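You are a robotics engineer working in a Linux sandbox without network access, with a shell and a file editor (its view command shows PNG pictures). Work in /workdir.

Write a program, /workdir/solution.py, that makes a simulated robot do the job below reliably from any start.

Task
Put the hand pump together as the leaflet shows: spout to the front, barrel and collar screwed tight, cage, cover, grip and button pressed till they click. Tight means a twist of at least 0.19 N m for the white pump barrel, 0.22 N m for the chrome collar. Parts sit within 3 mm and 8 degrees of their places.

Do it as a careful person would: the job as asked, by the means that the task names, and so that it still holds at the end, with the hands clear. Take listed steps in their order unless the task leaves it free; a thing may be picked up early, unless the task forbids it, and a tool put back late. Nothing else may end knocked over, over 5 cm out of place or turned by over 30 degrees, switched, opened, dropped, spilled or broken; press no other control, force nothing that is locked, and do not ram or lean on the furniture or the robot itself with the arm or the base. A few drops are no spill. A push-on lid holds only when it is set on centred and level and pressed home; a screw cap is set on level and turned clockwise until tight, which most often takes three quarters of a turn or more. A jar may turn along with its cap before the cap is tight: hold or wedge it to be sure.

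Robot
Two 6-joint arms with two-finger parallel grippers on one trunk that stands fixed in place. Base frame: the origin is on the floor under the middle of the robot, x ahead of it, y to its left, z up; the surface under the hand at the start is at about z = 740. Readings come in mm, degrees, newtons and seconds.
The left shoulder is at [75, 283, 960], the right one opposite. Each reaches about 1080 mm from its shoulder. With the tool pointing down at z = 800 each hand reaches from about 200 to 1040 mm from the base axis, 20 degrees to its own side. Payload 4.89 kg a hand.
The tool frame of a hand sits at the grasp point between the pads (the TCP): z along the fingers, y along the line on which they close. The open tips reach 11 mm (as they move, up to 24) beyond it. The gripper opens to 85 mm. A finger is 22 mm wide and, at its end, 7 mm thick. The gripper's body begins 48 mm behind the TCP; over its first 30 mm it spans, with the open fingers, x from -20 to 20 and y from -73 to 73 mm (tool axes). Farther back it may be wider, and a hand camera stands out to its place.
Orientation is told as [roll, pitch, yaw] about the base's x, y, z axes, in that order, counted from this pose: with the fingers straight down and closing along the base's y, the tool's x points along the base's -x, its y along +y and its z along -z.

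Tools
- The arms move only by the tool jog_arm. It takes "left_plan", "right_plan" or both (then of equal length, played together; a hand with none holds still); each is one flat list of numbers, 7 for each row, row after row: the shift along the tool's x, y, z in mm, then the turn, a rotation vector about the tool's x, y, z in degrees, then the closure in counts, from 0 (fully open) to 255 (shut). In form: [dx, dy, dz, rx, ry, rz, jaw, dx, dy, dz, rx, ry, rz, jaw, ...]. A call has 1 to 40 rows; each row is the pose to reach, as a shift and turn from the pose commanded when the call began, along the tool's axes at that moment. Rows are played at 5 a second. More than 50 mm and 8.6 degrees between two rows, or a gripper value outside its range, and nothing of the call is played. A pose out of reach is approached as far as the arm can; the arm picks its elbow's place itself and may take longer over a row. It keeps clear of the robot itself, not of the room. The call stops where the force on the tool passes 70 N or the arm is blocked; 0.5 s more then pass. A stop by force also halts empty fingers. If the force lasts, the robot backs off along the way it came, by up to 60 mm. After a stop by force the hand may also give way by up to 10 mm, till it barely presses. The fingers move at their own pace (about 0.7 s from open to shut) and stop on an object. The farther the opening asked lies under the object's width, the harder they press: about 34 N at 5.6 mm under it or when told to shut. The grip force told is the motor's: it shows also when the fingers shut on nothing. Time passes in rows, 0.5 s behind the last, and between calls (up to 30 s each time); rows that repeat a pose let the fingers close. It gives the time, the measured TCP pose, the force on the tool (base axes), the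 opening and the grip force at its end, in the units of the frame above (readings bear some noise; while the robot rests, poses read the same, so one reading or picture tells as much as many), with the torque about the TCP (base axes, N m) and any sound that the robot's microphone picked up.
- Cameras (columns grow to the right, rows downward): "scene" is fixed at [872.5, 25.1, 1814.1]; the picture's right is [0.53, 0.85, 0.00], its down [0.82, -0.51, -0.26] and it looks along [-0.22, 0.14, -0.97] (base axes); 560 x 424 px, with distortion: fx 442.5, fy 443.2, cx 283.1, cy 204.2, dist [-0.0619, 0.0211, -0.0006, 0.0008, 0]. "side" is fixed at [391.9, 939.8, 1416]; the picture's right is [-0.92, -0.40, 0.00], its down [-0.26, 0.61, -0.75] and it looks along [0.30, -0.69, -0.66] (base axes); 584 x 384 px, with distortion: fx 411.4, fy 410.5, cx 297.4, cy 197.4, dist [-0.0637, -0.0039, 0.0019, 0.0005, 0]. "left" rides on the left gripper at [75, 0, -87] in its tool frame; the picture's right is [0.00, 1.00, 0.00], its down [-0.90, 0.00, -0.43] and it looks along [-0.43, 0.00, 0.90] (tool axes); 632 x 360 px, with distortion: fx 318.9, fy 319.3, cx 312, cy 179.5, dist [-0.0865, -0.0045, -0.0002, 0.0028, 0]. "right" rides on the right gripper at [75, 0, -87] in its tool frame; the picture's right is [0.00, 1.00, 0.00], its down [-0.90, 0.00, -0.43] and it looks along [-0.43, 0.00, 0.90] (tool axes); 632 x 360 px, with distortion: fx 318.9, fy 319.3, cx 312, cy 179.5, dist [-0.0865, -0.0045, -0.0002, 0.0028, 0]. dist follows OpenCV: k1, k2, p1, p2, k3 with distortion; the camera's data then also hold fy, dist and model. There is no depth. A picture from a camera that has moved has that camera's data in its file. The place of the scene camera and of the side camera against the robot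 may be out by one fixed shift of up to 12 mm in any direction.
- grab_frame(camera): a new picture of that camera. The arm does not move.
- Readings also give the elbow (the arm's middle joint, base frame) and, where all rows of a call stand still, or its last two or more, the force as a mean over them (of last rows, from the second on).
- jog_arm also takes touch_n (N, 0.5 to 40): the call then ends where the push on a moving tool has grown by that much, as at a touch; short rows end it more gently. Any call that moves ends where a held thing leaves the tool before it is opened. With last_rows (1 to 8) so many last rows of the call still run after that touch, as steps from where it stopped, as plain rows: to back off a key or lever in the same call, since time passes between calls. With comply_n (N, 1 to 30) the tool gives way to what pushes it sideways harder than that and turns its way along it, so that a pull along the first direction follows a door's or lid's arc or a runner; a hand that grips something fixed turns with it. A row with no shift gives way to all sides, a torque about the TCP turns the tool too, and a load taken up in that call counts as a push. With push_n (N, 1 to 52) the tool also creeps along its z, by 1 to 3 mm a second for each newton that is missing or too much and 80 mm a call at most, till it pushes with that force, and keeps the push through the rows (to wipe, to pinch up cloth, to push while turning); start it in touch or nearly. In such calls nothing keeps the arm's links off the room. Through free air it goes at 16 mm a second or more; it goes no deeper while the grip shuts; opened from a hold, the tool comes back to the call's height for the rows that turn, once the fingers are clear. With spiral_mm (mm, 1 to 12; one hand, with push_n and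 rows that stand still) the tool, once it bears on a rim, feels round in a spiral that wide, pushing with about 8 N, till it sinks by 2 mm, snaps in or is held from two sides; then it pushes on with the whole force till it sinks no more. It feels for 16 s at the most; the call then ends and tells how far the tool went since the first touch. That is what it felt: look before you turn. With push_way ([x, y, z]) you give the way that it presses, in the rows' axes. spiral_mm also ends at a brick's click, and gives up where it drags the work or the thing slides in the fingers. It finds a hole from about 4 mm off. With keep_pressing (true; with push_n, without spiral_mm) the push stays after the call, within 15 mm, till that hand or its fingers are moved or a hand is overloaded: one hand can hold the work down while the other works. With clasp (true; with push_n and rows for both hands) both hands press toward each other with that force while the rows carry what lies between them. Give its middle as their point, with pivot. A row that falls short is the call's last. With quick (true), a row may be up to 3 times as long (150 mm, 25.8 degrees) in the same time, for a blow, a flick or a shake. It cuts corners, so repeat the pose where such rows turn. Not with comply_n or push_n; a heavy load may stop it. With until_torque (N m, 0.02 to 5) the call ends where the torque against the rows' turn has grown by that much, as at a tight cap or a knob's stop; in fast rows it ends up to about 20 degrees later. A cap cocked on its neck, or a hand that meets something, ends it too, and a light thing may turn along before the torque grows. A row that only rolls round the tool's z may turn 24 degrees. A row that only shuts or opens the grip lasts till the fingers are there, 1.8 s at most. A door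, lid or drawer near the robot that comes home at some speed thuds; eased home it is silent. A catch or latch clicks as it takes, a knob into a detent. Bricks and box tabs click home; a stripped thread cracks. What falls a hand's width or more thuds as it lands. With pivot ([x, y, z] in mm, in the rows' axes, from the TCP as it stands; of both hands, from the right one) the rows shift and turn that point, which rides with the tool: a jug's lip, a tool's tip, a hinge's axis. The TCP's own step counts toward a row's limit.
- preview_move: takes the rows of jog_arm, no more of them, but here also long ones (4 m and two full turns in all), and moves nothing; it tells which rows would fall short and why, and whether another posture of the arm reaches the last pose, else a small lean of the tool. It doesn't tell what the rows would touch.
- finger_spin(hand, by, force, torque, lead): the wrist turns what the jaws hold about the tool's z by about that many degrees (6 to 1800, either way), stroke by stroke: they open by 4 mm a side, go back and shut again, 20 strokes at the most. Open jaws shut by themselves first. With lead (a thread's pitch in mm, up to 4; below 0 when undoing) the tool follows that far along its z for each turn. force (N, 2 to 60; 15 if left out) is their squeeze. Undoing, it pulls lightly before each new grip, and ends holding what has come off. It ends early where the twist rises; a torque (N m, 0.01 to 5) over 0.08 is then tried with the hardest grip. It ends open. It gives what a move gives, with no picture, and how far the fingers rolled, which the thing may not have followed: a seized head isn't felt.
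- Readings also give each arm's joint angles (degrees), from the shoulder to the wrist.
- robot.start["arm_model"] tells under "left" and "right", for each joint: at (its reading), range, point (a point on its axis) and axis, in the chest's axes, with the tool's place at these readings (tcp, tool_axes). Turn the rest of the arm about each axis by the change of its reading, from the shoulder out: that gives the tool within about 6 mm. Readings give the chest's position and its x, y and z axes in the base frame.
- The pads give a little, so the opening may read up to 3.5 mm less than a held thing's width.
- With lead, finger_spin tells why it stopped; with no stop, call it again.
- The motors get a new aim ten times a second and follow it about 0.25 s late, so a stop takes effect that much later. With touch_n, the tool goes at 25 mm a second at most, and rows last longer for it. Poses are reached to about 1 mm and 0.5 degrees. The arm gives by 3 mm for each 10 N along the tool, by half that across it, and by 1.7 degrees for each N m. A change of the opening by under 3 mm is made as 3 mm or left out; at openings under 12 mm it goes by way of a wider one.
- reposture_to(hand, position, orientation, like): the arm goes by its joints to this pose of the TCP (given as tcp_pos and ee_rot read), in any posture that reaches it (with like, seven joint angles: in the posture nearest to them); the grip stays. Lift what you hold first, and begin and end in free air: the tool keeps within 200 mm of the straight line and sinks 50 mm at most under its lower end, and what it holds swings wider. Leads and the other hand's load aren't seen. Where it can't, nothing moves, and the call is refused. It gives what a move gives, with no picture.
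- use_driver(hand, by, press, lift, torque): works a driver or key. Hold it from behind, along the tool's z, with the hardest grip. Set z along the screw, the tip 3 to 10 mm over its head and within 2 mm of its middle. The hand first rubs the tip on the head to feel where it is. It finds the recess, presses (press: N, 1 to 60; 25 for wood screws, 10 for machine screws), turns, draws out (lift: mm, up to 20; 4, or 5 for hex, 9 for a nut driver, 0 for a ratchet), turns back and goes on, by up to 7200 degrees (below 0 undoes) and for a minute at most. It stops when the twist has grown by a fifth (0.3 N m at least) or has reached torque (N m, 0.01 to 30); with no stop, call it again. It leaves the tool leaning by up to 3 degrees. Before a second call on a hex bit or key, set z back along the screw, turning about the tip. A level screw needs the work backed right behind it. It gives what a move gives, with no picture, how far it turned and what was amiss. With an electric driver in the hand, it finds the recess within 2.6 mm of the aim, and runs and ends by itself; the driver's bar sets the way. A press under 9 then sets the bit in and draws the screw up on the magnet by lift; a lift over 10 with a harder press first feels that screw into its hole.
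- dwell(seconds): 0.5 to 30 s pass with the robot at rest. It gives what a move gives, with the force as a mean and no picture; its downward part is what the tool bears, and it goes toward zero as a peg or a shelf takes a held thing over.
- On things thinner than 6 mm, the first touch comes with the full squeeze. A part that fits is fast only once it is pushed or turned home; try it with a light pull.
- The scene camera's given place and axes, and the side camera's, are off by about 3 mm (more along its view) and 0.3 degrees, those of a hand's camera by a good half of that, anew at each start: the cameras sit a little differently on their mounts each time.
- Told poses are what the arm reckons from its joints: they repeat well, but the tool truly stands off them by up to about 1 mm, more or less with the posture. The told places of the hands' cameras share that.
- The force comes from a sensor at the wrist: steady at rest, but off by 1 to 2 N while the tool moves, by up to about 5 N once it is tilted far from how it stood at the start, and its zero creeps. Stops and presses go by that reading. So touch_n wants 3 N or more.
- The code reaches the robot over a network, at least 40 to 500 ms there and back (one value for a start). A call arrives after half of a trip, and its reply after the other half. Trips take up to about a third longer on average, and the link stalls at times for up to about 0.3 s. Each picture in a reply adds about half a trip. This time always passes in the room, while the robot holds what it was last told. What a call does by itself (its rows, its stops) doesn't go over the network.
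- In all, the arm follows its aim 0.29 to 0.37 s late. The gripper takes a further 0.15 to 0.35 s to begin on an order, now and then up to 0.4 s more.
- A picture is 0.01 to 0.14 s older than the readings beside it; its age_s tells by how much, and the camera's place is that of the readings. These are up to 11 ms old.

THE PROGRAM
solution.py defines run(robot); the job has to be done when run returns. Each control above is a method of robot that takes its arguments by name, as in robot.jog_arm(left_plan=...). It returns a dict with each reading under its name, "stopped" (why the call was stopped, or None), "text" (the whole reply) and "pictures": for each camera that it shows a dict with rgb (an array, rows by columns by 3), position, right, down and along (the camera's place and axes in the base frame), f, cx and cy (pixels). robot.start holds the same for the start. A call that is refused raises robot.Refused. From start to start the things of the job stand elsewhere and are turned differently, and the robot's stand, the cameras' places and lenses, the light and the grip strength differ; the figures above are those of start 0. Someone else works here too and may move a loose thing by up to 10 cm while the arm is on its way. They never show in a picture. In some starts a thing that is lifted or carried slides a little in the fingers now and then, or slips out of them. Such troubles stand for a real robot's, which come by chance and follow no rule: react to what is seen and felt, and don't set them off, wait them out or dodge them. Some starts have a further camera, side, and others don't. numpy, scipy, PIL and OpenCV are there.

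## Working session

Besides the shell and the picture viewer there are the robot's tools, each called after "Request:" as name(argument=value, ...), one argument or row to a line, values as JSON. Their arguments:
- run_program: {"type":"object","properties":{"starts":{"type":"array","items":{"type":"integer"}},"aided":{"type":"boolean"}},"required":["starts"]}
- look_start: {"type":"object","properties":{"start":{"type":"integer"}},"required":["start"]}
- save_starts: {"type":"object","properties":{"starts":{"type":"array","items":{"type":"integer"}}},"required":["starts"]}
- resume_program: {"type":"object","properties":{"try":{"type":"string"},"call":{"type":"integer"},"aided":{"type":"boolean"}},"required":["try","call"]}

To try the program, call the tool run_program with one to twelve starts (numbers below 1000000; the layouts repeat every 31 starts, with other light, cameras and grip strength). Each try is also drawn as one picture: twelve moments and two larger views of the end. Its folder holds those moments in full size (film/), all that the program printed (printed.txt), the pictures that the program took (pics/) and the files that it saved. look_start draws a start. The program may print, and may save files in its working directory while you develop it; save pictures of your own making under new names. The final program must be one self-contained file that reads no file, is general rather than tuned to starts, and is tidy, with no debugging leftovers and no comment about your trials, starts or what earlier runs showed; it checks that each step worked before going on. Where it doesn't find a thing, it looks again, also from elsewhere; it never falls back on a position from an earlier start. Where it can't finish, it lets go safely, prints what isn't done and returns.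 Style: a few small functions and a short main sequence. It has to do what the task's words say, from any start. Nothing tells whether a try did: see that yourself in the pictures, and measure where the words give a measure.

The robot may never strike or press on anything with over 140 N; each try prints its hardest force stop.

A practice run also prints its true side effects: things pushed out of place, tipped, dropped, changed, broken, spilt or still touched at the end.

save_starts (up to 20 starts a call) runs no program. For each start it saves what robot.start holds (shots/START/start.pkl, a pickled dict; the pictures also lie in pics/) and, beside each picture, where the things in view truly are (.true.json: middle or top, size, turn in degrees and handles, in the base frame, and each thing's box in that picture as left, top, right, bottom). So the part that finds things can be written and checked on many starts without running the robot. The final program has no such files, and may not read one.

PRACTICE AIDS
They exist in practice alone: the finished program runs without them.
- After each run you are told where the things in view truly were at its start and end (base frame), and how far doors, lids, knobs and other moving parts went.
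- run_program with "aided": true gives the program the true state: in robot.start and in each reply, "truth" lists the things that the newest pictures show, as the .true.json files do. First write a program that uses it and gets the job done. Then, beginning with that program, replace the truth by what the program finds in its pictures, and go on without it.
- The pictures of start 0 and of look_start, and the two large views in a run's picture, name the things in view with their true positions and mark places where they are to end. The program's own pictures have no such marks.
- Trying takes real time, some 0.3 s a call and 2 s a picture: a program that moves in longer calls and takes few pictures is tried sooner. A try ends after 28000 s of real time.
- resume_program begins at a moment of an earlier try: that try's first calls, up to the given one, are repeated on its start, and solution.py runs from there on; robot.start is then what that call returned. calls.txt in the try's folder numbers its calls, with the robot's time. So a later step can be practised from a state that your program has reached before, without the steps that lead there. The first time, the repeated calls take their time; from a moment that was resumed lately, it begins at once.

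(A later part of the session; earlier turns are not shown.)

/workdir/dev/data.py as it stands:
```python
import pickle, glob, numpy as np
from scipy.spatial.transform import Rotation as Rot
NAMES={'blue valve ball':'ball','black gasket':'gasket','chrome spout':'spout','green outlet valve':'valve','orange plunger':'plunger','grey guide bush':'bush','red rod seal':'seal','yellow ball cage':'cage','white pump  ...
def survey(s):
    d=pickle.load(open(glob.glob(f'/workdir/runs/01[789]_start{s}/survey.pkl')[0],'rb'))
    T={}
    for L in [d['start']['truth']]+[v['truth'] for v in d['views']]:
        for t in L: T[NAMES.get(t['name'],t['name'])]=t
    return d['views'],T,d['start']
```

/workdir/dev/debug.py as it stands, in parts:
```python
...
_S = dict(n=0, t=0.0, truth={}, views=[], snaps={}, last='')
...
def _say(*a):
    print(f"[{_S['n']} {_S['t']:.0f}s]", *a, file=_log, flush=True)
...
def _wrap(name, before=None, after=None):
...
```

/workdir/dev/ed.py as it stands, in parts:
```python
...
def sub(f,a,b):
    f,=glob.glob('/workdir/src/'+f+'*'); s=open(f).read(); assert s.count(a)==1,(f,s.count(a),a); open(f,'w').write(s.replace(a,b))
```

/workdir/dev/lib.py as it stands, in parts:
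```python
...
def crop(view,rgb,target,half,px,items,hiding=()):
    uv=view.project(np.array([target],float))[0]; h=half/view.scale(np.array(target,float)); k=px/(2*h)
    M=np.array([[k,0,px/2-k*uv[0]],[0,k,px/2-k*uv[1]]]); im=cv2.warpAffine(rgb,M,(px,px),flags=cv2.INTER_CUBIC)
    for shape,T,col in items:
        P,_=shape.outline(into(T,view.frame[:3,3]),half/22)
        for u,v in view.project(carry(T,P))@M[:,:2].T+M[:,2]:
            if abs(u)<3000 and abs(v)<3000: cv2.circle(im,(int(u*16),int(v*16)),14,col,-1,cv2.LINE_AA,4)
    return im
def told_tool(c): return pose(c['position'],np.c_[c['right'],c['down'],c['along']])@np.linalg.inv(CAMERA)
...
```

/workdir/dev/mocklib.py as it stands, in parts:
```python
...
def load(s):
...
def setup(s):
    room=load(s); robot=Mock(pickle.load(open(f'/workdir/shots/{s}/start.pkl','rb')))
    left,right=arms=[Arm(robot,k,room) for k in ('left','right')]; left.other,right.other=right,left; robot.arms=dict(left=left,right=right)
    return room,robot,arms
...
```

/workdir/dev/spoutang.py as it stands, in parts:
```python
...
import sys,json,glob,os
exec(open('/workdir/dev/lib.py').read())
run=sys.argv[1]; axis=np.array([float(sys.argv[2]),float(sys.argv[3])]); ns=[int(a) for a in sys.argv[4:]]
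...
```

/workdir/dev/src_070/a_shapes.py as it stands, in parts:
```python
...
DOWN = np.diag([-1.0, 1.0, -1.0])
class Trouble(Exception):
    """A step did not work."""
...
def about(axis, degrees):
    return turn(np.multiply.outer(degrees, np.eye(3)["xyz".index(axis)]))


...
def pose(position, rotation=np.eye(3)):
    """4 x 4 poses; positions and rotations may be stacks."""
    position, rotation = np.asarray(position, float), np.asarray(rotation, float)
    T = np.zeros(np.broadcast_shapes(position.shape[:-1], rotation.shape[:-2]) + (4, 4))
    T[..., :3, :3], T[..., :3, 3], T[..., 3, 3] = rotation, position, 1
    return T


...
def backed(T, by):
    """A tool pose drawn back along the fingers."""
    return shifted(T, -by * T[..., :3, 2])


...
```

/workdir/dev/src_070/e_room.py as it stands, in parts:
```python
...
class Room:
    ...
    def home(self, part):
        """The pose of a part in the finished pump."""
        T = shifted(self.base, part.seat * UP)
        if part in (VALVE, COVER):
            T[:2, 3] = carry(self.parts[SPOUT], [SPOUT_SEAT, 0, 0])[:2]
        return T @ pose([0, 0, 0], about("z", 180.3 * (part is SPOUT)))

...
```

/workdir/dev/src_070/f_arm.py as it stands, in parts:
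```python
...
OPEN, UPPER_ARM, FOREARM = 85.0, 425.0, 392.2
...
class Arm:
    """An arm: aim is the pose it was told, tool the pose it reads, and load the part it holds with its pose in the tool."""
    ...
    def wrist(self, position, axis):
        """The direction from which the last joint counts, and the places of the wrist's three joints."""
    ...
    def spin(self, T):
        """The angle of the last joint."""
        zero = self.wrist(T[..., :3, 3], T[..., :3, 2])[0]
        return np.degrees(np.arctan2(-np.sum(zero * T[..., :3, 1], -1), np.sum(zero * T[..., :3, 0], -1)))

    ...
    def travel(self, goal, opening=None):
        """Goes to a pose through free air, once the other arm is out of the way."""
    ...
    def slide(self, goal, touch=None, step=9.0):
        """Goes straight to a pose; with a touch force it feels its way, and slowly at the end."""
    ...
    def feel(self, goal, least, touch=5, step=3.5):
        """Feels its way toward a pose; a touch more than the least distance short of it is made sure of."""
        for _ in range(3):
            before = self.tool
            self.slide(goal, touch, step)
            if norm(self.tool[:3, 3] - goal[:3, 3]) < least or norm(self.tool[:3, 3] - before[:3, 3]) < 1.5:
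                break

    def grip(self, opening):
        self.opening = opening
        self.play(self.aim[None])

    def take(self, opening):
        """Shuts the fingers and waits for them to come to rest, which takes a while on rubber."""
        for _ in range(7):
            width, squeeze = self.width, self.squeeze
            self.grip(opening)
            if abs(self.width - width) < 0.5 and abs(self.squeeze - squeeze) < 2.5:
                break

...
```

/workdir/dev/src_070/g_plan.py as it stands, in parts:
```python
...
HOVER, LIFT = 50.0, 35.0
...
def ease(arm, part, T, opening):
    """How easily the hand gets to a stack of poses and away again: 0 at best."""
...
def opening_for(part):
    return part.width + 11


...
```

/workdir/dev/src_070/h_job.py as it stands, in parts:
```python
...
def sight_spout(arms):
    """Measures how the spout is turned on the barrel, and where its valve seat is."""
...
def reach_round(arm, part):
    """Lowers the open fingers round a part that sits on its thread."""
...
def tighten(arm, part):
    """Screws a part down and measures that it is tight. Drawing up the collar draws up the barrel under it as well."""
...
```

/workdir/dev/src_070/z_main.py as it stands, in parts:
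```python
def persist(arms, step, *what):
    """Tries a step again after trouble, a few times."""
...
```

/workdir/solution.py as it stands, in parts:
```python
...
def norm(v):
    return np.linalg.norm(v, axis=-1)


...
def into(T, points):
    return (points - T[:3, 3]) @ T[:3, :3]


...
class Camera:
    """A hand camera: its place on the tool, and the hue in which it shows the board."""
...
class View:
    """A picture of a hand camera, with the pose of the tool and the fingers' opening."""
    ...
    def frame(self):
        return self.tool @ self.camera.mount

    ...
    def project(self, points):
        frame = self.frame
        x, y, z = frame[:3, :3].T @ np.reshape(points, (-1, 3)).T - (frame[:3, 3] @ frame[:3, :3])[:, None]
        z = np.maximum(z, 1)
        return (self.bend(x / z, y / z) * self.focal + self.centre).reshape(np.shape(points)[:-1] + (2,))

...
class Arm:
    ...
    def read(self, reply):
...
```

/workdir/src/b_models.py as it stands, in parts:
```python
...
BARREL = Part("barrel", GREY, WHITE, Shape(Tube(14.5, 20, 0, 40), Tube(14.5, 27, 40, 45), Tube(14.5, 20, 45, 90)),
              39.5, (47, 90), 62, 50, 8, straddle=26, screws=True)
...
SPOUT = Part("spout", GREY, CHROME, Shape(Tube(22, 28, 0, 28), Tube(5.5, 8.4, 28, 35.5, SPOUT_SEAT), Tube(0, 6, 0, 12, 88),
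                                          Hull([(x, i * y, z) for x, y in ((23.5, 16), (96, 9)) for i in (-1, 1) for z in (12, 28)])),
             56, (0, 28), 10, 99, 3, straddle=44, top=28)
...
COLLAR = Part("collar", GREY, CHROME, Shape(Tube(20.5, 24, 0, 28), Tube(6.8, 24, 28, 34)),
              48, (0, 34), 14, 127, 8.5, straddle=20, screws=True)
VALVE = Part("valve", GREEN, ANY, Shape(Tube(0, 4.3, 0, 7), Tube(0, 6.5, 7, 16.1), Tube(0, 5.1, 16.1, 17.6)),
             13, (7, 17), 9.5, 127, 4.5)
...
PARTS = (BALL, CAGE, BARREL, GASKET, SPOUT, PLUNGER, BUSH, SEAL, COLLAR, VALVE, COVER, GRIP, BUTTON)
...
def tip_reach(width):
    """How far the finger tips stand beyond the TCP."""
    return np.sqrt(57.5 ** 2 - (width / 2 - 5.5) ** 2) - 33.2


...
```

```bash
cd /workdir; cp dev/final_070.py solution.py; python3 - <<'EOF'
import sys,json,glob,os
exec(open('/workdir/dev/lib.py').read())
ims=[]
for f in sorted(glob.glob('runs/071_start2063/pics/*_left.json')):
    n=int(os.path.basename(f)[:3])
    if not 280<n<600: continue
    c=json.load(open(f)); rgb=np.array(Image.open(f[:-4]+'png').convert('RGB')); c['rgb']=rgb
    v=View(c,Camera(),told_tool(c),85); P=np.array([744,180,840.])
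    uv=v.project(P[None])[0]; d=P-v.frame[:3,3]
    el=np.degrees(np.arctan2(-d[2],norm(d[:2])))
    if 40<uv[0]<590 and 30<uv[1]<330 and into(v.frame,P[None])[0,2]>0 and el<62 and v.free[int(uv[1]),int(uv[0])]:
        im=crop(v,rgb,P,70,300,[]); cv2.putText(im,f'{n} el{el:.0f}',(5,18),0,0.55,(255,255,0),1); ims.append(im)
print(len(ims))
ims=ims[:20]
rows=[np.hstack(ims[i:i+4]+[ims[0]*0]*(4-len(ims[i:i+4]))) for i in range(0,len(ims),4)]
Image.fromarray(np.vstack(rows)).save('/workdir/pics/side2063.png')
EOF
```

```text
4
```

View /workdir/pics/side2063.png

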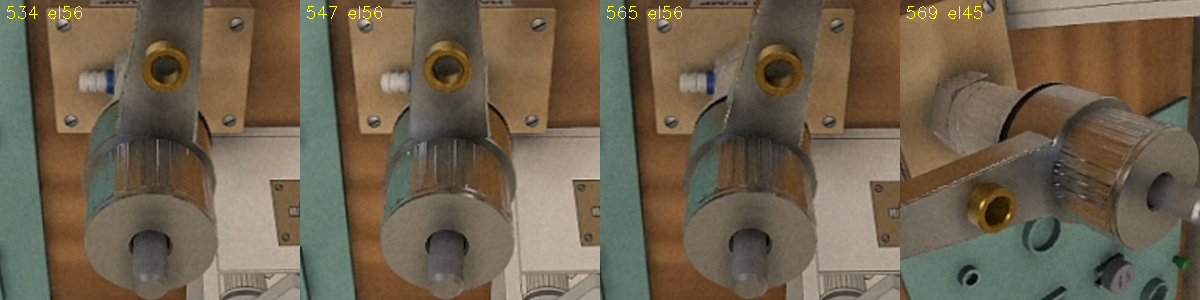

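```bash
cd /workdir; cat src/g_plan.py; sed -n 60,166p src/e_room.py
```

```text
# ---------------------------------------------------------------- planning

HOVER, LIFT = 50.0, 35.0


def vantage(arm, point, part, views=(), back=70):
    """A tool pose from which the camera sees a point well, and otherwise than the views so far; None if there is none."""
    options = grid(range(0, 360, 15), (0, 12, 24, 36, 46), back + np.array([0, 30, 50, 70]))
    R = turn(np.outer(options[:, 1], np.cross(unit((point - arm.pan) * [1, 1, 0]), UP))) @ about("z", options[:, 0]) @ DOWN
    T = pose(point - options[:, 2:] * R[:, :, 2], R)
    eyes = carry(T, CAMERA[None, :3, 3])[:, 0]
    cost = abs(arm.spin(T) - arm.spin(arm.aim)) / 120 + abs(arm.spin(T)) / 300 + options[:, 1] / 30 + options[:, 2] / 50
    cost += np.maximum(angle(eyes - point, UP) - 35, 0) / 10 + 4 * ~arm.overhead(T)
    for view in views:
        cost += np.maximum(43 - angle(eyes - point, view.frame[:3, 3] - point), 0) / 6
    sights = point + np.linspace(0.15, 0.8, 14)[:, None, None] * (eyes - point)
    cost += np.maximum(12 - arm.room.distance(sights, 12, [part]).min(0), 0) / 4
    cost[(arm.reach(T) < 8) | (arm.clearance(T, OPEN, horizon=20) < 18)] = np.inf
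    return T[cost.argmin()] if cost.min() < np.inf else None


def grasp_poses(part, lean, height, aside, deep):
    """Tool poses in a part's frame that take its axis at a height, so far beside the pads' middle and behind their tips."""
    R = about("y", lean) @ DOWN
    return pose(np.outer(height, UP) - aside[:, None] * R[:, :, 0] + (deep - tip_reach(part.width))[:, None] * R[:, :, 2], R)


def wall_grasps():
    """The soft gasket is pinched by its wall with a corner of the pads, since their whole width could wedge in it."""
    lean = np.array([-20.0, 20, -30, 30])
    side, none = np.sign(lean), np.zeros(4)
    G = shifted(grasp_poses(GASKET, lean, none + GASKET.tips, -11 * side, none), np.c_[4 * side, none + GASKET_WALL, none])
    return G, 1 - abs(lean) / 200


def fitting_grasps(part):
    """The grasps along its axis with which a part goes onto the pump, and their merits."""
    if part is GASKET:
        return wall_grasps()
    higher, aside = grid((0, 1.2, 2.5, 4, 7), (0, -3.5, 3.5, -7, 7)).T
    higher, aside = (values[part.tips + higher < part.hold[1] - 2] for values in (higher, aside))
    return grasp_poses(part, 0 * aside, part.tips + higher, aside, 0 * aside), 1 - 0.1 * higher - 0.05 * abs(aside)


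@functools.cache
def moving_grasps(part):
    """Grasps from all sides that hold a part well enough to move it, and their merits."""
    if part is GASKET:
        return wall_grasps()
    low, high = part.hold
    heights = np.linspace(low, high, 2 + int((high - low) / 14) + 1)[1:-1]
    options = grid(np.arange(-180, 180, 7.5), heights, (-8, -4, 0, 4, 8), (0.5, 1.5, 2.5, 3.5, 4.5, 6, 8, 10, 13, 17))
    G = grasp_poses(part, *options.T)
    line = carry(np.linalg.inv(G), np.outer(np.linspace(low, high, 25)[1::2], UP))
    inside = np.minimum(11 - abs(line[..., 0]), tip_reach(part.width) - line[..., 2])
    merit = np.minimum(np.clip(inside / 3.5, 0, 1).mean(1) * (high - low) / min(high - low, 14), 1)
    merit -= abs(options[:, 1] - part.shape.middle[2]) / 200 + abs(options[:, 2]) / 150
    G, merit = G[merit > 0.15], merit[merit > 0.15]
    points = finger_points(round(part.width + 4))[::2]
    free = np.concatenate([part.shape.distance(carry(some, points)).min(1) for some in np.array_split(G, 40)]) > 0.5
    return G[free], merit[free]


def ease(arm, part, T, opening):
    """How easily the hand gets to a stack of poses and away again: 0 at best."""
    around = np.stack([T, backed(T, 3), backed(T, 20), backed(T, HOVER), shifted(T, LIFT * UP)])
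    reach = arm.reach(around).min(0)
    score = np.full(len(T), -np.inf)
    if np.any(reach > 6):
        T, around, reach, within = T[reach > 6], around[:, reach > 6], reach[reach > 6], reach > 6
        gaps = arm.clearance(around, opening, [part], 4)
        score[within] = np.where(gaps.min(0) < 0.1, -np.inf, -0.2 * np.maximum(3 - gaps[1:].min(0), 0))
        score[within] -= (180 - tilt(T)) / 120 + abs(arm.spin(T)) / 900 + np.maximum(25 - reach, 0) / 100
    return score


def opening_for(part):
    return part.width + 11


def plan(arm, part, grasps, places, worth):
    """The best way to take a part from where it lies to one of the places.

    Gives the grasp for taking it, the same grasp as it counts at the place (a round part may turn), and the place.
    """
    G, merit = grasps
    tips = grid((-11, 11), (-part.width / 2 - 7, part.width / 2 + 7), [tip_reach(part.width)])
    floor = TABLE + 8 * ((places[0, 2, 3] - foot_drop(part.shape, places[0, :3, :3]) - TABLE + 1) // 8)
    if part is not SPOUT:
        usable = (tilt(places[0] @ G) > 124) & (carry(places[0] @ G, tips)[..., 2].min(1) > floor + 0.2)
        G, merit = G[usable], merit[usable]
    T, rolls = arm.room.parts[part], pose([0, 0, 0], about("z", np.arange(0, 360, 15.0)))
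    turned = (rolls[:, None] @ G).reshape(-1, 4, 4)
    there, tools = turned if part is SPOUT else np.tile(G, (len(rolls), 1, 1)), T @ turned
    merit = np.tile(merit, len(rolls))
    for failed in arm.room.failed_grasps:
        merit = merit - 0.3 * (norm((tools - failed)[:, :3, :3].reshape(-1, 9)) < 0.5)
    rough = merit - (360 - tilt(tools) - tilt(places[0] @ there)) / 120 + np.random.default_rng(0).uniform(0, 0.25, len(merit))
    rough[(arm.reach(tools) < 8) | (tilt(places[0] @ there) < 124)] = -np.inf
    rough[carry(tools, tips)[..., 2].min(1) < TABLE + arm.room.top(T)] = -np.inf
    order = np.argsort(-rough)[:np.sum(rough > -np.inf)]
    best = (-np.inf, None)
    for batch in np.split(order[:2400], range(300, min(len(order), 2400), 300)):
        if len(batch) and best[1] is None:
            score = merit[batch] + ease(arm, part, tools[batch], opening_for(part))
            score[part.shape.distance(carry(turned[batch], finger_points(round(opening_for(part))))).min(1) < 2.5] = -np.inf
            for k in np.argsort(-score)[:24]:
                if score[k] > best[0]:
                    total = score[k] + worth + ease(arm, part, places @ there[batch[k]], opening_for(part))
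                    if total.max() > best[0]:
                        best = (total.max(), (turned[batch[k]], there[batch[k]], places[total.argmax()]))
    return best


def resting_places(part, spots, upright, shoulder):
    """Stacks of poses for a part at the spots, upright or lying with its top toward a shoulder, and their worth."""
    yaws = np.arange(0, 360, 30.0) if upright else np.arange(-100, 101, 25.0)
    toward = np.degrees(np.arctan2(*(shoulder - spots)[:, 1::-1].T))
    worth = -np.add.outer(0.03 * np.arange(len(spots)), abs(yaws) / 300 * (not upright)).ravel()
    for R in [np.eye(3)] if upright else on_side(part):
        turns = about("z", np.add.outer(toward, yaws)) @ R
        for fall in (0,) if upright else (0, 5):
            middle = spots[:, None] + UP * (foot_drop(part.shape, R) + R[2] @ part.shape.middle + fall)
            yield pose(middle - turns @ part.shape.middle, turns).reshape(-1, 4, 4), worth - fall / 20


def plan_move(arms, part):
    """How to bring a part upright into the left arm's reach, or else a step nearer to that: arm, grasps and place."""
    for upright in (True, False):
        for arm in arms:
            if norm(arm.room.parts[part][:2, 3] - arm.pan[:2]) < 1120:
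                spots = arm.room.spots(part, {arms[0], arm})
                options = [plan(arm, part, moving_grasps(part), *places)
                           for places in resting_places(part, spots, upright, arms[0].pan) if len(spots)]
                yield from [(score - 2 * (not upright), arm, way) for score, way in options if way]
        return nearest.reshape(P.shape[:-1])

    def search(self, parts, views, region, count, least=0.6):
        """The poses of those of the parts that the views show in a region, off the places of the others."""
        region = region & self.table
        for other, T in self.parts.items():
            if other not in parts:
                region[region] = other.shape.distance(into(T, level(AREA[region], carry(T, other.shape.middle)[2]))) > 2
        rests = {lift: region & grown(self.tops == lift, 12) for lift in (0, 8, 16)}
        found = candidates(parts, views, rests, count) if parts and region.any() else []
        return assign([(score - self.doubt(part, T), part, T) for score, part, T in found], least)

    def doubt(self, part, T):
        """How much it speaks against a pose that a close look has failed to find the part there."""
        return 0.5 * sum(other is part and norm(carry(T, part.shape.middle) - place) < 20 for other, place in self.false_leads)

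    def around(self, part, radius):
        return norm(AREA - carry(self.parts[part], part.coloured.middle)[:2]) < radius

    def inspect(self, part, views):
        """Whether close views show a part about where it was; notes its pose if so."""
        lifts = np.unique(self.tops[self.around(part, part.shape.radius + 4)])
        guesses = [self.parts[part], *self.search([part], views, self.around(part, 25), 2).values()]
        score, T = max((examine(part, T, views, lifts) for T in guesses), key=lambda option: option[0])
        twin = {BUSH: BUTTON, BUTTON: BUSH}.get(part)
        if twin in self.loose() and examine(twin, T, views, lifts)[0] > max(score, 0.3):
            self.parts[part], self.parts[twin] = self.parts[twin], T
            return False
        if score > 0.25:
            self.parts[part] = right_way(part, T, views, self.laid.get(part, T)[:3, 2])
        else:
            self.false_leads.append((part, carry(self.parts[part], part.shape.middle)))
        return score > 0.25

    def review(self, views):
        """Follows loose parts that the views show to have left their places, and tells the tall ones among them."""
        strays = []
        for part in self.loose():
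            T, tall, bare = self.parts[part], self.crown(part) > TABLE + 70, bareness(part, self.parts[part], views)
            if bare > (0.4 if tall else 0.92):
                U = self.search([part], views, self.around(part, 125), 3, 1.5).get(part, T)
                if bare > 0.6 or norm(U[:3, 3] - T[:3, 3]) > 20:
                    self.parts[part] = U
                    strays += [part] * bool(tall)
        return strays

    def loose(self):
        return [part for part in self.parts if part not in self.fitted]

    def crown(self, part):
        return carry(self.parts[part], part.shape.corners)[:, 2].max()

    def skyline(self, xy):
        """How high the loose parts stand that are near some places, or may have been moved there since they were seen."""
        return np.max([self.crown(part) * (norm(xy - self.parts[part][:2, 3]) < 180) for part in self.loose()] + [0 * xy[:, 0]], 0)

    def top(self, T):
        """The height over the table of the lowest top round a place."""
        return self.tops[norm(AREA - T[:2, 3]) < 40].min(initial=8)

    def home(self, part):
        """The pose of a part in the finished pump."""
        T = shifted(self.base, part.seat * UP)
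        if part in (VALVE, COVER):
            T[:2, 3] = carry(self.parts[SPOUT], [SPOUT_SEAT, 0, 0])[:2]
        return T @ pose([0, 0, 0], about("z", 180.3 * (part is SPOUT)))

    def standoff(self, part):
        """How high a part stands over its place on the pump; infinite if it is elsewhere."""
        off = self.parts.get(part, np.eye(4))[:3, 3] - self.home(part)[:3, 3]
        return off[2] if norm(off[:2]) < 12 and off[2] > -10 else np.inf

    def threaded(self, part):
        return part.screws and self.standoff(part) < part.proud

    def latched(self, part):
        """Whether all the catches up to that of a part are in."""
        return self.catches >= sum(other.clicks for other in PARTS[:PARTS.index(part) + 1])

    def drop(self, part):
        """Notes that a part has fallen onto the table from where it was."""
        self.laid.pop(part, None)
        self.parts[part] = rested(part, carry(self.parts[part], part.shape.middle)[:2], np.eye(3), 0)

    def entry(self, part):
        """The height of the top of the pump over which a part has to go."""
        home = self.home(part)
        under = [other for other in self.fitted if norm(self.parts[other][:2, 3] - home[:2, 3]) < 10]
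        return max([self.parts[other][2, 3] + other.shape.height for other in under] + [home[2, 3] + 8])

    def crowded(self, xy):
        """Whether the finished pump would leave the hand no room over some places."""
        spout = self.home(SPOUT)
        return SPOUT.shape.distance(into(spout, level(xy, spout[2, 3] + 10))) < 58

    def spots(self, part, arms):
        """Free level places that the arms reach, for setting a part down, best first."""
        taken = np.any([self.distance(level(AREA, TABLE + self.tops + z), 1, [part]) < 0.9 for z in (2, 12, 24)], 0)
        free = np.maximum(*[depth(self.table & ~taken & (self.tops == lift)) for lift in (0, 8)])
        worth = np.minimum(free - 0.6 * part.shape.radius, 45) - 1e3 * (free < 0.6 * part.shape.radius + 8)
        across = (AREA[..., 1] > self.base[1, 3]) != (self.parts[part][1, 3] > self.base[1, 3])
        worth -= 1e3 * grown(self.crowded(AREA), 10) + norm(AREA - self.parts[part][:2, 3]) / 20 + 2 * len(self.fitted) * across
        for arm in arms:
            worth -= np.abs(norm(AREA - arm.pan[:2]) - 680) ** 2 / 1200 + 1e3 * (norm(AREA - arm.pan[:2]) > 880)
        worth += np.minimum(self.distance(level(AREA, TABLE + 90), 90, [part]), 90) / 4
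        found = peaks(worth, level(AREA, TABLE + self.tops), 8)
        return np.reshape([spot for score, spot in found if score > -500], (-1, 3))
```

```bash
cd /workdir; cat dev/mocklib.py dev/mock.py; sed -n 1,75p src/a_shapes.py; ls dev/rooms | head -80 | tr '\n' ' '
```

```text
import sys,glob,pickle,time,traceback; sys.path[:0]=['/workdir/dev']
exec(''.join(open(f).read() for f in sorted(glob.glob('/workdir/src/[a-y]_*.py'))))
np.set_printoptions(precision=1,suppress=True,linewidth=170)
class Mock:
    class Refused(Exception): pass
    def __init__(s,start):
        s.start=start; s.t=0; s.T={}; s.w={'left':85.3,'right':85.3}; s.hold={'left':0,'right':0}
        for k in s.w: s.T[k]=pose(start[k+'_tcp_pos'],Rotation.from_euler('xyz',start[k+'_ee_rot'],degrees=True).as_matrix()@DOWN)
    def reply(s,stopped=None):
        r=dict(stopped=stopped,text='',t=s.t)
        for k in s.w:
            r[k+'_tcp_pos']=s.T[k][:3,3]; r[k+'_ee_rot']=Rotation.from_matrix(s.T[k][:3,:3]@DOWN).as_euler('xyz',degrees=True); r[k+'_grip_width']=max(s.w[k],s.hold[k]); r[k+'_contact_force']=[0,0,0]; r[k+'_ft_torque']=[0,0,0]; r[k+'_grasp_force']=20*(s.hold[k]>0)
        return r
    def jog_arm(s,left_plan=None,right_plan=None,**kw):
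        k='left' if left_plan else 'right'; rows=np.reshape(left_plan or right_plan,(-1,7)); d=np.diff(np.vstack([np.zeros(7),rows]),axis=0)
        assert len(rows)<=40 and norm(d[:,:3]).max()<=50 and norm(d[:,3:6]).max()<=8.6,(rows,)
        P=s.T[k]@pose(rows[:,:3],turn(rows[:,3:6])); a=s.arms[k]
        if a.reach(P).min()<-3 or abs(a.spin(P)).max()>174: print('   UNREACH',k,a.reach(P).min(),abs(a.spin(P)).max())
        s.T[k]=P[-1]; s.w[k]=85.3-.335*rows[-1,6]; s.t+=.2*len(rows)+.8
        if s.w[k]>s.hold[k]: s.hold[k]=0
        return s.reply()
    def finger_spin(s,hand,**kw):
        s.t+=80; s.w[hand]=s.hold[hand]+8; s.hold[hand]=0; return s.reply('rose to the torque')
def load(s):
    d=pickle.load(open(f'/workdir/dev/rooms/full{s}.pkl','rb')); room=Room()
    room.base,room.leaflet,room.table,room.tops=d['base'],d['leaflet'],d['table'],d['tops']
    room.fixtures=[(Shape(*[Tube(*b) if isinstance(b,tuple) else Hull(b) for b in bs]),U) for bs,U in d['fixtures']]
    for p in PARTS:
        t=d['truth'][p.name]; U=d['parts'].get(p.name,np.eye(4)); tl=t['tilt']*(p is not BALL)
        az=np.degrees(np.arctan2(U[1,2],U[0,2]))
        R=about('z',np.degrees(np.arctan2(U[1,0],U[0,0]))) if tl<3 else about('z',az)@about('y',float(tl))
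        room.parts[p]=rested2(room,p,pose(np.array(t['centre'])-R@p.shape.middle,R))
    return room
def rested2(room,p,T):
    low=T[2,3]-foot_drop(p.shape,T[:3,:3]); gap=(low-TABLE+4)%8-4
    if abs(gap)<1.6 or low<TABLE: T=shifted(T,-gap*UP)
    return T
def locate(arms,part):
    room=arms[0].room; look_at(arms,part,70); return []
Arm.look=lambda s:None
def vantage(arm,point,part,views=(),back=70,_v=vantage):
    class V: pass
    vs=[]
    if views: v=V(); v.frame=arm.tool@CAMERA; vs=[v]
    return _v(arm,point,part,vs,back)
check_hold=lambda arm:None
_pick=pick; LOGS=[]
def pick(arm,part,grasp,there,views):
    T=arm.room.parts[part]; arm.travel(backed(T@grasp,HOVER),opening_for(part)); arm.robot.hold[arm.side]=0
    g=arm.grip
    def grip(o): arm.robot.hold[arm.side]=part.width-4*(part is SEAL); g(o)
    arm.grip=grip
    try: _pick(arm,part,grasp,there,[])
    finally: del arm.grip
    LOGS.append(f"{arm.side[0]}{180-tilt(T@grasp):.0f}/{180-tilt(grasp):.0f}")
_sd=set_down
def set_down(arm,place):
    part=arm.load[0]; _sd(arm,place); arm.room.parts[part]=place
def push_home(arm,part,_p=push_home):
    arm.clicked=True; _p(arm,part); arm.room.parts[part]=arm.room.home(part)
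sight_spout=lambda arms:0
def setup(s):
    room=load(s); robot=Mock(pickle.load(open(f'/workdir/shots/{s}/start.pkl','rb')))
    left,right=arms=[Arm(robot,k,room) for k in ('left','right')]; left.other,right.other=right,left; robot.arms=dict(left=left,right=right)
    return room,robot,arms
Room.review=lambda s,v:[]
import resource
exec(open('/workdir/dev/mocklib.py').read())
for s in (range(int(sys.argv[1]),31,2) if len(sys.argv)==2 else map(int,sys.argv[2:])):
    t0=time.time(); room,robot,arms=setup(s)
    out=[]; LOGS.clear(); make_room(arms); out+=["EARLY:"+",".join(LOGS)]*bool(LOGS)
    for p in PARTS:
        LOGS.clear(); T0=room.parts[p]
        try:
            install(arms,p)
            if p.screws: tighten(arms[0],p)
        except Trouble as e:
            LOGS.append(f'!!{e} in {[f.name for f in traceback.extract_tb(e.__traceback__)][2:-2]} {T0[:3,3]} t{tilt(T0):.0f}'); room.parts[p]=room.home(p); room.fitted.append(p)
            for a in arms: a.load=None; a.aim=a.tool=robot.T[a.side]=a.rest.copy(); robot.hold[a.side]=0
        if len(LOGS)>1 or '!!' in LOGS[0]: out.append(p.name+':'+','.join(x for x in LOGS if x!="l0/0"))
    print(s,f'{robot.t:.0f}s cpu{time.time()-t0:.0f} mem{resource.getrusage(0).ru_maxrss>>10}',*out,flush=True)
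"""Puts the hand pump together: the left hand fits the parts, the right hand fetches far ones."""
import contextlib
import dataclasses
import functools
import itertools

import cv2
import numpy as np
from scipy.spatial import ConvexHull
from scipy.spatial.transform import Rotation

TABLE = 740.0
UP = np.array([0.0, 0.0, 1.0])
DOWN = np.diag([-1.0, 1.0, -1.0])


class Trouble(Exception):
    """A step did not work."""


class Lost(Exception):
    """A part is nowhere to be seen."""


# ---------------------------------------------------------------- geometry

def norm(v):
    return np.linalg.norm(v, axis=-1)


def unit(v):
    return v / np.maximum(norm(v), 1e-9)[..., None]


def turn(degrees):
    """Rotation matrices of rotation vectors."""
    degrees = np.array(degrees, float)
    return Rotation.from_rotvec(degrees.reshape(-1, 3), degrees=True).as_matrix().reshape(degrees.shape + (3,))


def about(axis, degrees):
    return turn(np.multiply.outer(degrees, np.eye(3)["xyz".index(axis)]))


def angle(a, b):
    return np.degrees(np.arctan2(norm(np.cross(a, b)), np.sum(a * b, -1)))


def pose(position, rotation=np.eye(3)):
    """4 x 4 poses; positions and rotations may be stacks."""
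    position, rotation = np.asarray(position, float), np.asarray(rotation, float)
    T = np.zeros(np.broadcast_shapes(position.shape[:-1], rotation.shape[:-2]) + (4, 4))
    T[..., :3, :3], T[..., :3, 3], T[..., 3, 3] = rotation, position, 1
    return T


def shifted(T, by):
    return pose(T[..., :3, 3] + by, T[..., :3, :3])


def backed(T, by):
    """A tool pose drawn back along the fingers."""
    return shifted(T, -by * T[..., :3, 2])


def tilt(T):
    return angle(T[..., :3, 2], UP)


def departure(T, origin):
    """The shift and turn that lead from the origin to a pose, along the outer axes."""
    return np.r_[T[:3, 3] - origin[:3, 3], Rotation.from_matrix(T[:3, :3] @ origin[:3, :3].T).as_rotvec(degrees=True)]


def carry(T, points):
full0.pkl full1.pkl full10.pkl full11.pkl full12.pkl full13.pkl full14.pkl full15.pkl full16.pkl full17.pkl full18.pkl full19.pkl full2.pkl full20.pkl full21.pkl full22.pkl full23.pkl full24.pkl full25.pkl full26.pkl full27.pkl full28.pkl full29.pkl full3.pkl full30.pkl full4.pkl full5.pkl full6.pkl full7.pkl full8.pkl full9.pkl room0.pkl room1.pkl room10.pkl room11.pkl room12.pkl room13.pkl room14.pkl room15.pkl room16.pkl room17.pkl room18.pkl room19.pkl room2.pkl room20.pkl room21.pkl room22.pkl room23.pkl room24.pkl room25.pkl room26.pkl room27.pkl room28.pkl room29.pkl room3.pkl room30.pkl room4.pkl room5.pkl room6.pkl room7.pkl room8.pkl room9.pkl 
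```

```bash
cd /workdir; cat > dev/hold_reach.py <<'EOF'
exec(open('/workdir/dev/mocklib.py').read())
for s in range(31):
    room,robot,(left,right)=setup(s)
    for p in PARTS[:9]: room.parts[p]=room.home(p); room.fitted.append(p)
    S=room.home(SPOUT); out=[]
    for lean in (30,45,55,70,85):
        best=[]
        for flip in (0,180):
            R=about('y',float(lean))@about('z',float(flip))@DOWN
            T=S@pose([84,0,20]-(tip_reach(20)-10)*R[:,2],R)
            w=UPPER_ARM+FOREARM-5-norm(right.wrist(T[:3,3],T[:3,2])[1][2]-right.pan)
            best.append(f'{w:4.0f}/{right.spin(T):4.0f}')
        out.append(f'{lean}:'+' '.join(best))
    print(s,room.base[:2,3],*out,sep=' | ')
EOF
python3 dev/hold_reach.py
```

```text
0 | [745.3 228.7] | 30: 108/-140  108/  40 | 45: 134/-143  134/  37 | 55: 139/-147  139/  33 | 70: 125/-158  125/  22 | 85:  82/-174   82/   6
1 | [796.1 181.3] | 30: 113/-145  113/  35 | 45: 141/-148  141/  32 | 55: 147/-152  147/  28 | 70: 135/-161  135/  19 | 85:  95/-175   95/   5
2 | [796.9  78.3] | 30: 187/-151  187/  29 | 45: 217/-154  217/  26 | 55: 225/-157  225/  23 | 70: 214/-165  214/  15 | 85: 176/-176  176/   4
3 | [847.  179.2] | 30:  80/-147   80/  33 | 45: 109/-150  109/  30 | 55: 116/-154  116/  26 | 70: 105/-163  105/  17 | 85:  68/-175   68/   5
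4 | [796.7 229.9] | 30:  76/-143   76/  37 | 45: 102/-146  102/  34 | 55: 109/-150  109/  30 | 70:  96/-160   96/  20 | 85:  56/-174   56/   6
5 | [742.8 229.8] | 30: 109/-140  109/  40 | 45: 134/-143  134/  37 | 55: 140/-147  140/  33 | 70: 126/-158  126/  22 | 85:  83/-174   83/   6
6 | [846.8 179.8] | 30:  80/-147   80/  33 | 45: 108/-150  108/  30 | 55: 116/-154  116/  26 | 70: 105/-163  105/  17 | 85:  68/-175   68/   5
7 | [743.5  78.6] | 30: 225/-149  225/  31 | 45: 254/-151  254/  29 | 55: 261/-155  261/  25 | 70: 248/-163  248/  17 | 85: 207/-175  207/   5
8 | [743.9 229.5] | 30: 109/-140  109/  40 | 45: 134/-143  134/  37 | 55: 140/-147  140/  33 | 70: 125/-158  125/  22 | 85:  82/-174   82/   6
9 | [795.5 179.5] | 30: 115/-145  115/  35 | 45: 143/-148  143/  32 | 55: 149/-152  149/  28 | 70: 137/-161  137/  19 | 85:  98/-175   98/   5
10 | [745.5  78.1] | 30: 223/-149  223/  31 | 45: 253/-151  253/  29 | 55: 260/-155  260/  25 | 70: 246/-163  246/  17 | 85: 206/-175  206/   5
11 | [795.1 129.3] | 30: 152/-148  152/  32 | 45: 181/-151  181/  29 | 55: 188/-154  188/  26 | 70: 176/-163  176/  17 | 85: 138/-175  138/   5
12 | [795.7 130.7] | 30: 151/-148  151/  32 | 45: 180/-151  180/  29 | 55: 187/-154  187/  26 | 70: 175/-163  175/  17 | 85: 136/-175  136/   5
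13 | [793.3 180.3] | 30: 116/-145  116/  35 | 45: 144/-148  144/  32 | 55: 150/-152  150/  28 | 70: 138/-161  138/  19 | 85:  99/-175   99/   5
14 | [846.2 279.8] | 30:   6/-143    6/  37 | 45:  32/-146   32/  34 | 55:  39/-150   39/  30 | 70:  27/-160   27/  20 | 85: -11/-175  -11/   5
15 | [794.7 128.5] | 30: 153/-148  153/  32 | 45: 182/-151  182/  29 | 55: 189/-154  189/  26 | 70: 177/-163  177/  17 | 85: 138/-175  138/   5
16 | [796.4 127.1] | 30: 152/-148  152/  32 | 45: 181/-151  181/  29 | 55: 188/-154  188/  26 | 70: 176/-163  176/  17 | 85: 138/-175  138/   5
17 | [744.4 178.1] | 30: 149/-143  149/  37 | 45: 176/-146  176/  34 | 55: 182/-150  182/  30 | 70: 168/-159  168/  21 | 85: 126/-174  126/   6
18 | [795.1  78.5] | 30: 187/-151  187/  29 | 45: 218/-153  218/  27 | 55: 225/-157  225/  23 | 70: 214/-165  214/  15 | 85: 176/-176  176/   4
19 | [794.7 228.4] | 30:  78/-142   78/  38 | 45: 104/-145  104/  35 | 55: 111/-150  111/  30 | 70:  98/-160   98/  20 | 85:  57/-174   57/   6
20 | [744.4 279.7] | 30:  67/-138   67/  42 | 45:  92/-141   92/  39 | 55:  97/-145   97/  35 | 70:  83/-156   83/  24 | 85:  39/-173   39/   7
21 | [742.7 228.5] | 30: 110/-140  110/  40 | 45: 135/-143  135/  37 | 55: 141/-147  141/  33 | 70: 127/-157  127/  23 | 85:  83/-174   83/   6
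22 | [795.3  78.1] | 30: 188/-151  188/  29 | 45: 218/-154  218/  26 | 55: 226/-157  226/  23 | 70: 215/-165  215/  15 | 85: 177/-176  177/   4
23 | [744.1 279.4] | 30:  68/-138   68/  42 | 45:  92/-141   92/  39 | 55:  98/-145   98/  35 | 70:  84/-156   84/  24 | 85:  40/-173   40/   7
24 | [793.6 180.1] | 30: 116/-145  116/  35 | 45: 143/-148  143/  32 | 55: 150/-152  150/  28 | 70: 137/-161  137/  19 | 85:  98/-175   98/   5
25 | [743.5  79. ] | 30: 225/-149  225/  31 | 45: 254/-151  254/  29 | 55: 261/-155  261/  25 | 70: 248/-163  248/  17 | 85: 207/-175  207/   5
26 | [793.5 278.4] | 30:  39/-140   39/  40 | 45:  64/-143   64/  37 | 55:  70/-147   70/  33 | 70:  56/-158   56/  22 | 85:  15/-174   15/   6
27 | [795.6 130.3] | 30: 151/-148  151/  32 | 45: 180/-151  180/  29 | 55: 187/-154  187/  26 | 70: 175/-163  175/  17 | 85: 137/-175  137/   5
28 | [795.9 280.2] | 30:  36/-140   36/  40 | 45:  62/-143   62/  37 | 55:  68/-147   68/  33 | 70:  55/-158   55/  22 | 85:  13/-174   13/   6
29 | [795.3 128.9] | 30: 152/-148  152/  32 | 45: 181/-151  181/  29 | 55: 188/-154  188/  26 | 70: 177/-163  177/  17 | 85: 138/-175  138/   5
30 | [796.3 179.4] | 30: 115/-145  115/  35 | 45: 143/-148  143/  32 | 55: 150/-152  150/  28 | 70: 137/-162  137/  18 | 85:  98/-175   98/   5
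```

```bash
cd /workdir; cat dev/ed.py; sed -n 1,22p src/e_room.py; python3 - <<'EOF'
import sys; sys.path.insert(0,'dev')
from ed import sub
sub('f_','''        self.opening, self.load, self.clicked, self.other = OPEN, None, False, None
''','''        self.opening, self.load, self.clicked, self.other, self.stays = OPEN, None, False, None, False
''')
sub('f_','''        """Goes to a pose through free air, once the other arm is out of the way."""
        if goal is not self.rest and norm(self.other.aim[:3, 3] - self.other.rest[:3, 3]) > 10:
''','''        """Goes to a pose through free air, once the other arm is out of the way, unless that is to stay."""
        if goal is not self.rest and not self.other.stays and norm(self.other.aim[:3, 3] - self.other.rest[:3, 3]) > 10:
''')
sub('h_','''def recover(arm):
    """Gets a hand away from where it is, and sets down what it holds."""
''','''def reset_spout(arms):
    """The right hand holds the spout while the left one eases the collar, and keeps it to the front while that is tightened."""
    (left, right), room = arms, arms[0].room
    R = about("y", 50.0) @ about("z", 180.0) @ DOWN
    grasp = pose([84, 0, 20] - (tip_reach(20) - 10) * R[:, 2], R)
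    reach_round(left, COLLAR)
    left.stays = right.stays = True
    right.travel(backed(room.parts[SPOUT] @ grasp, HOVER), 40)
    right.feel(room.parts[SPOUT] @ grasp, 2)
    right.take(10)
    if not right.holds or abs(right.width - 22) > 4:
        raise Trouble("the fingers did not get the spout")
    left.take(COLLAR.width - 14)
    left.slide(left.aim @ pose([0, 0, 0], about("z", -45.0)))
    left.grip(opening_for(COLLAR) + 6)
    left.slide(backed(left.aim, HOVER - 10))
    right.slide(room.home(SPOUT) @ grasp)
    tighten(left, COLLAR)
    right.grip(40)
    right.slide(backed(right.aim, HOVER))
    left.stays = right.stays = False


def clamp_spout(arms):
    """Tightens the collar, and does it anew if that has taken the spout along."""
    for tolerance in (2.5, 2.5, 3.5, 5):
        tighten(arms[0], COLLAR)
        if abs(sight_spout(arms)) < tolerance:
            return
        reset_spout(arms)
    raise Trouble("the spout does not stay to the front")


def recover(arm):
    """Gets a hand away from where it is, and sets down what it holds."""
    arm.stays = False
''')
sub('z_','''            if part is VALVE:
                persist(arms, sight_spout, arms)
            persist(arms, install, arms, part)
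            if part is COLLAR:
                persist(arms, true_spout, arms)
            if part.screws:
                persist(arms, tighten, left, part)
''','''            persist(arms, install, arms, part)
            if part is BARREL:
                persist(arms, tighten, left, part)
            if part is COLLAR:
                persist(arms, true_spout, arms)
                persist(arms, clamp_spout, arms)
''')
EOF
cat > dev/t_drag.py <<'EOF'
# forces the cure: the spout is set 10 degrees clockwise before the collar is tightened
def _yaws(arm):
    arm.robot.grab_frame(camera='scene'); t=_S['truth']
    return [t.get(k,{}).get('yaw') for k in ('barrel','gasket','spout','collar')]
DRAG=-10
def true_spout(arms):
    arm=arms[0]; room=arm.room; now=sight_spout(arms)
    grasps = pose([82, 0, 14 + tip_reach(20)], about("z", [0.0, 180]) @ DOWN)
    grasp = grasps[np.argmax(ease(arm, SPOUT, room.parts[SPOUT] @ grasps, 34))]
    S=room.parts[SPOUT]
    arm.travel(backed(S @ grasp, HOVER), 34); arm.feel(S @ grasp, 2); arm.grip(18)
    arm.slide(S@pose([0,0,0],about('z',DRAG-now))@grasp)
    arm.grip(34); arm.slide(backed(arm.aim,50)); sight_spout(arms)
def _order(self, control, _f=Arm.order, **kw):
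    _f(self, control, **kw)
    if self.stays: _say('YAWS', _yaws(self))
Arm.order=_order
_wrap('reset_spout', lambda arms: _say('RESET begin', _yaws(arms[0])), lambda r, arms: _say('RESET end', _yaws(arms[0])))
_wrap('clamp_spout', None, lambda r, arms: _say('CLAMPED', _yaws(arms[0])))
EOF
python3 dev/build.py debug t_drag 069_start2049@309 ONLY="'collar'"
```

```text
import glob
def sub(f,a,b):
    f,=glob.glob('/workdir/src/'+f+'*'); s=open(f).read(); assert s.count(a)==1,(f,s.count(a),a); open(f,'w').write(s.replace(a,b))


# ---------------------------------------------------------------- the room

class Room:
    """What stands where."""

    def __init__(self):
        self.base = self.board = self.leaflet = self.table = self.tops = None
        self.fixtures, self.parts, self.fitted = [], {}, []
        self.false_leads, self.failed_grasps = [], []
        self.laid = {}  # the poses in which parts were set down
        self.catches = 0  # those heard to snap in, less those heard to pop out

    def furnish(self, views):
        """Finds the table and what stands on it besides the pump's parts."""
        board, others = find_boards(views)
        table, half = find_table(views)
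        self.leaflet = find_leaflet(views)
        self.table = np.all(abs(into(table, level(AREA, TABLE))[..., :2]) < half + 2, -1)
        self.fixtures = [(Shape(box((half[0] + 5, half[0] + 200), (-900, 900), (0, 900))), table), (LEAFLET, self.leaflet)]
        for T, (x, y) in others:
1951 lines
```

Request:
resume_program(
  try="069_start2049",
  call=309,
  aided=true,
)

```text
start 2049: the program ran to its end; ended at 1082 s after 149 calls; force stops 0; side effects: none; picture: runs/078_start2049/film.png
truly, at the start (base frame, mm): blue valve ball middle [688.0, 325.0, 748.0], turned -30.0 degrees; black gasket middle [740.0, 249.0, 742.0], turned 96.0 degrees; chrome spout middle [732.0, 482.0, 758.0], turned -104.0 degrees; green outlet valve middle [935.0, -28.0, 757.0], turned -166.0 degrees; orange plunger middle [915.0, -118.0, 797.0], turned 53.0 degrees; grey guide bush middle [677.0, 26.0, 748.0], turned -36.0 degrees; red rod seal middle [717.0, -104.0, 750.0], turned -172.0 degrees; yellow ball cage middle [769.0, -15.0, 759.0], turned -67.0 degrees; white pump barrel middle [824.0, 370.0, 785.0], turned -92.0 degrees; chrome valve cover middle [826.0, -203.0, 751.0], turned 162.0 degrees; chrome collar middle [895.0, 44.0, 765.0], turned -94.0 degrees; black ribbed grip middle [733.0, 386.0, 750.0], turned -83.0 degrees; grey grip button middle [894.0, -37.0, 763.0], turned -94.0 degrees; hand pump leaflet middle [976.0, 418.0, 873.0], turned -87.0 degrees
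truly, at the end (base frame, mm): black gasket middle [845.0, 181.0, 837.0], turned 85.0 degrees; chrome spout middle [810.0, 181.0, 857.0], turned -90.0 degrees; green outlet valve middle [935.0, -28.0, 757.0], turned -166.0 degrees; orange plunger middle [844.0, 180.0, 871.0], turned 67.0 degrees; grey guide bush middle [844.0, 180.0, 881.0], turned -13.0 degrees; white pump barrel middle [844.0, 180.0, 835.0], turned -98.0 degrees; chrome valve cover middle [826.0, -203.0, 751.0], turned 162.0 degrees; chrome collar middle [844.0, 180.0, 884.0], turned -108.0 degrees; black ribbed grip middle [733.0, 386.0, 750.0], turned -83.0 degrees; grey grip button middle [894.0, -37.0, 763.0], turned -94.0 degrees; small draining board middle [860.0, -29.0, 750.0], turned -94.0 degrees; hand pump leaflet middle [976.0, 418.0, 873.0], turned -87.0 degrees
The collar is tight at 0.49 N m.
The collar is tight at 0.53 N m.
The collar is tight at 0.49 N m.
```

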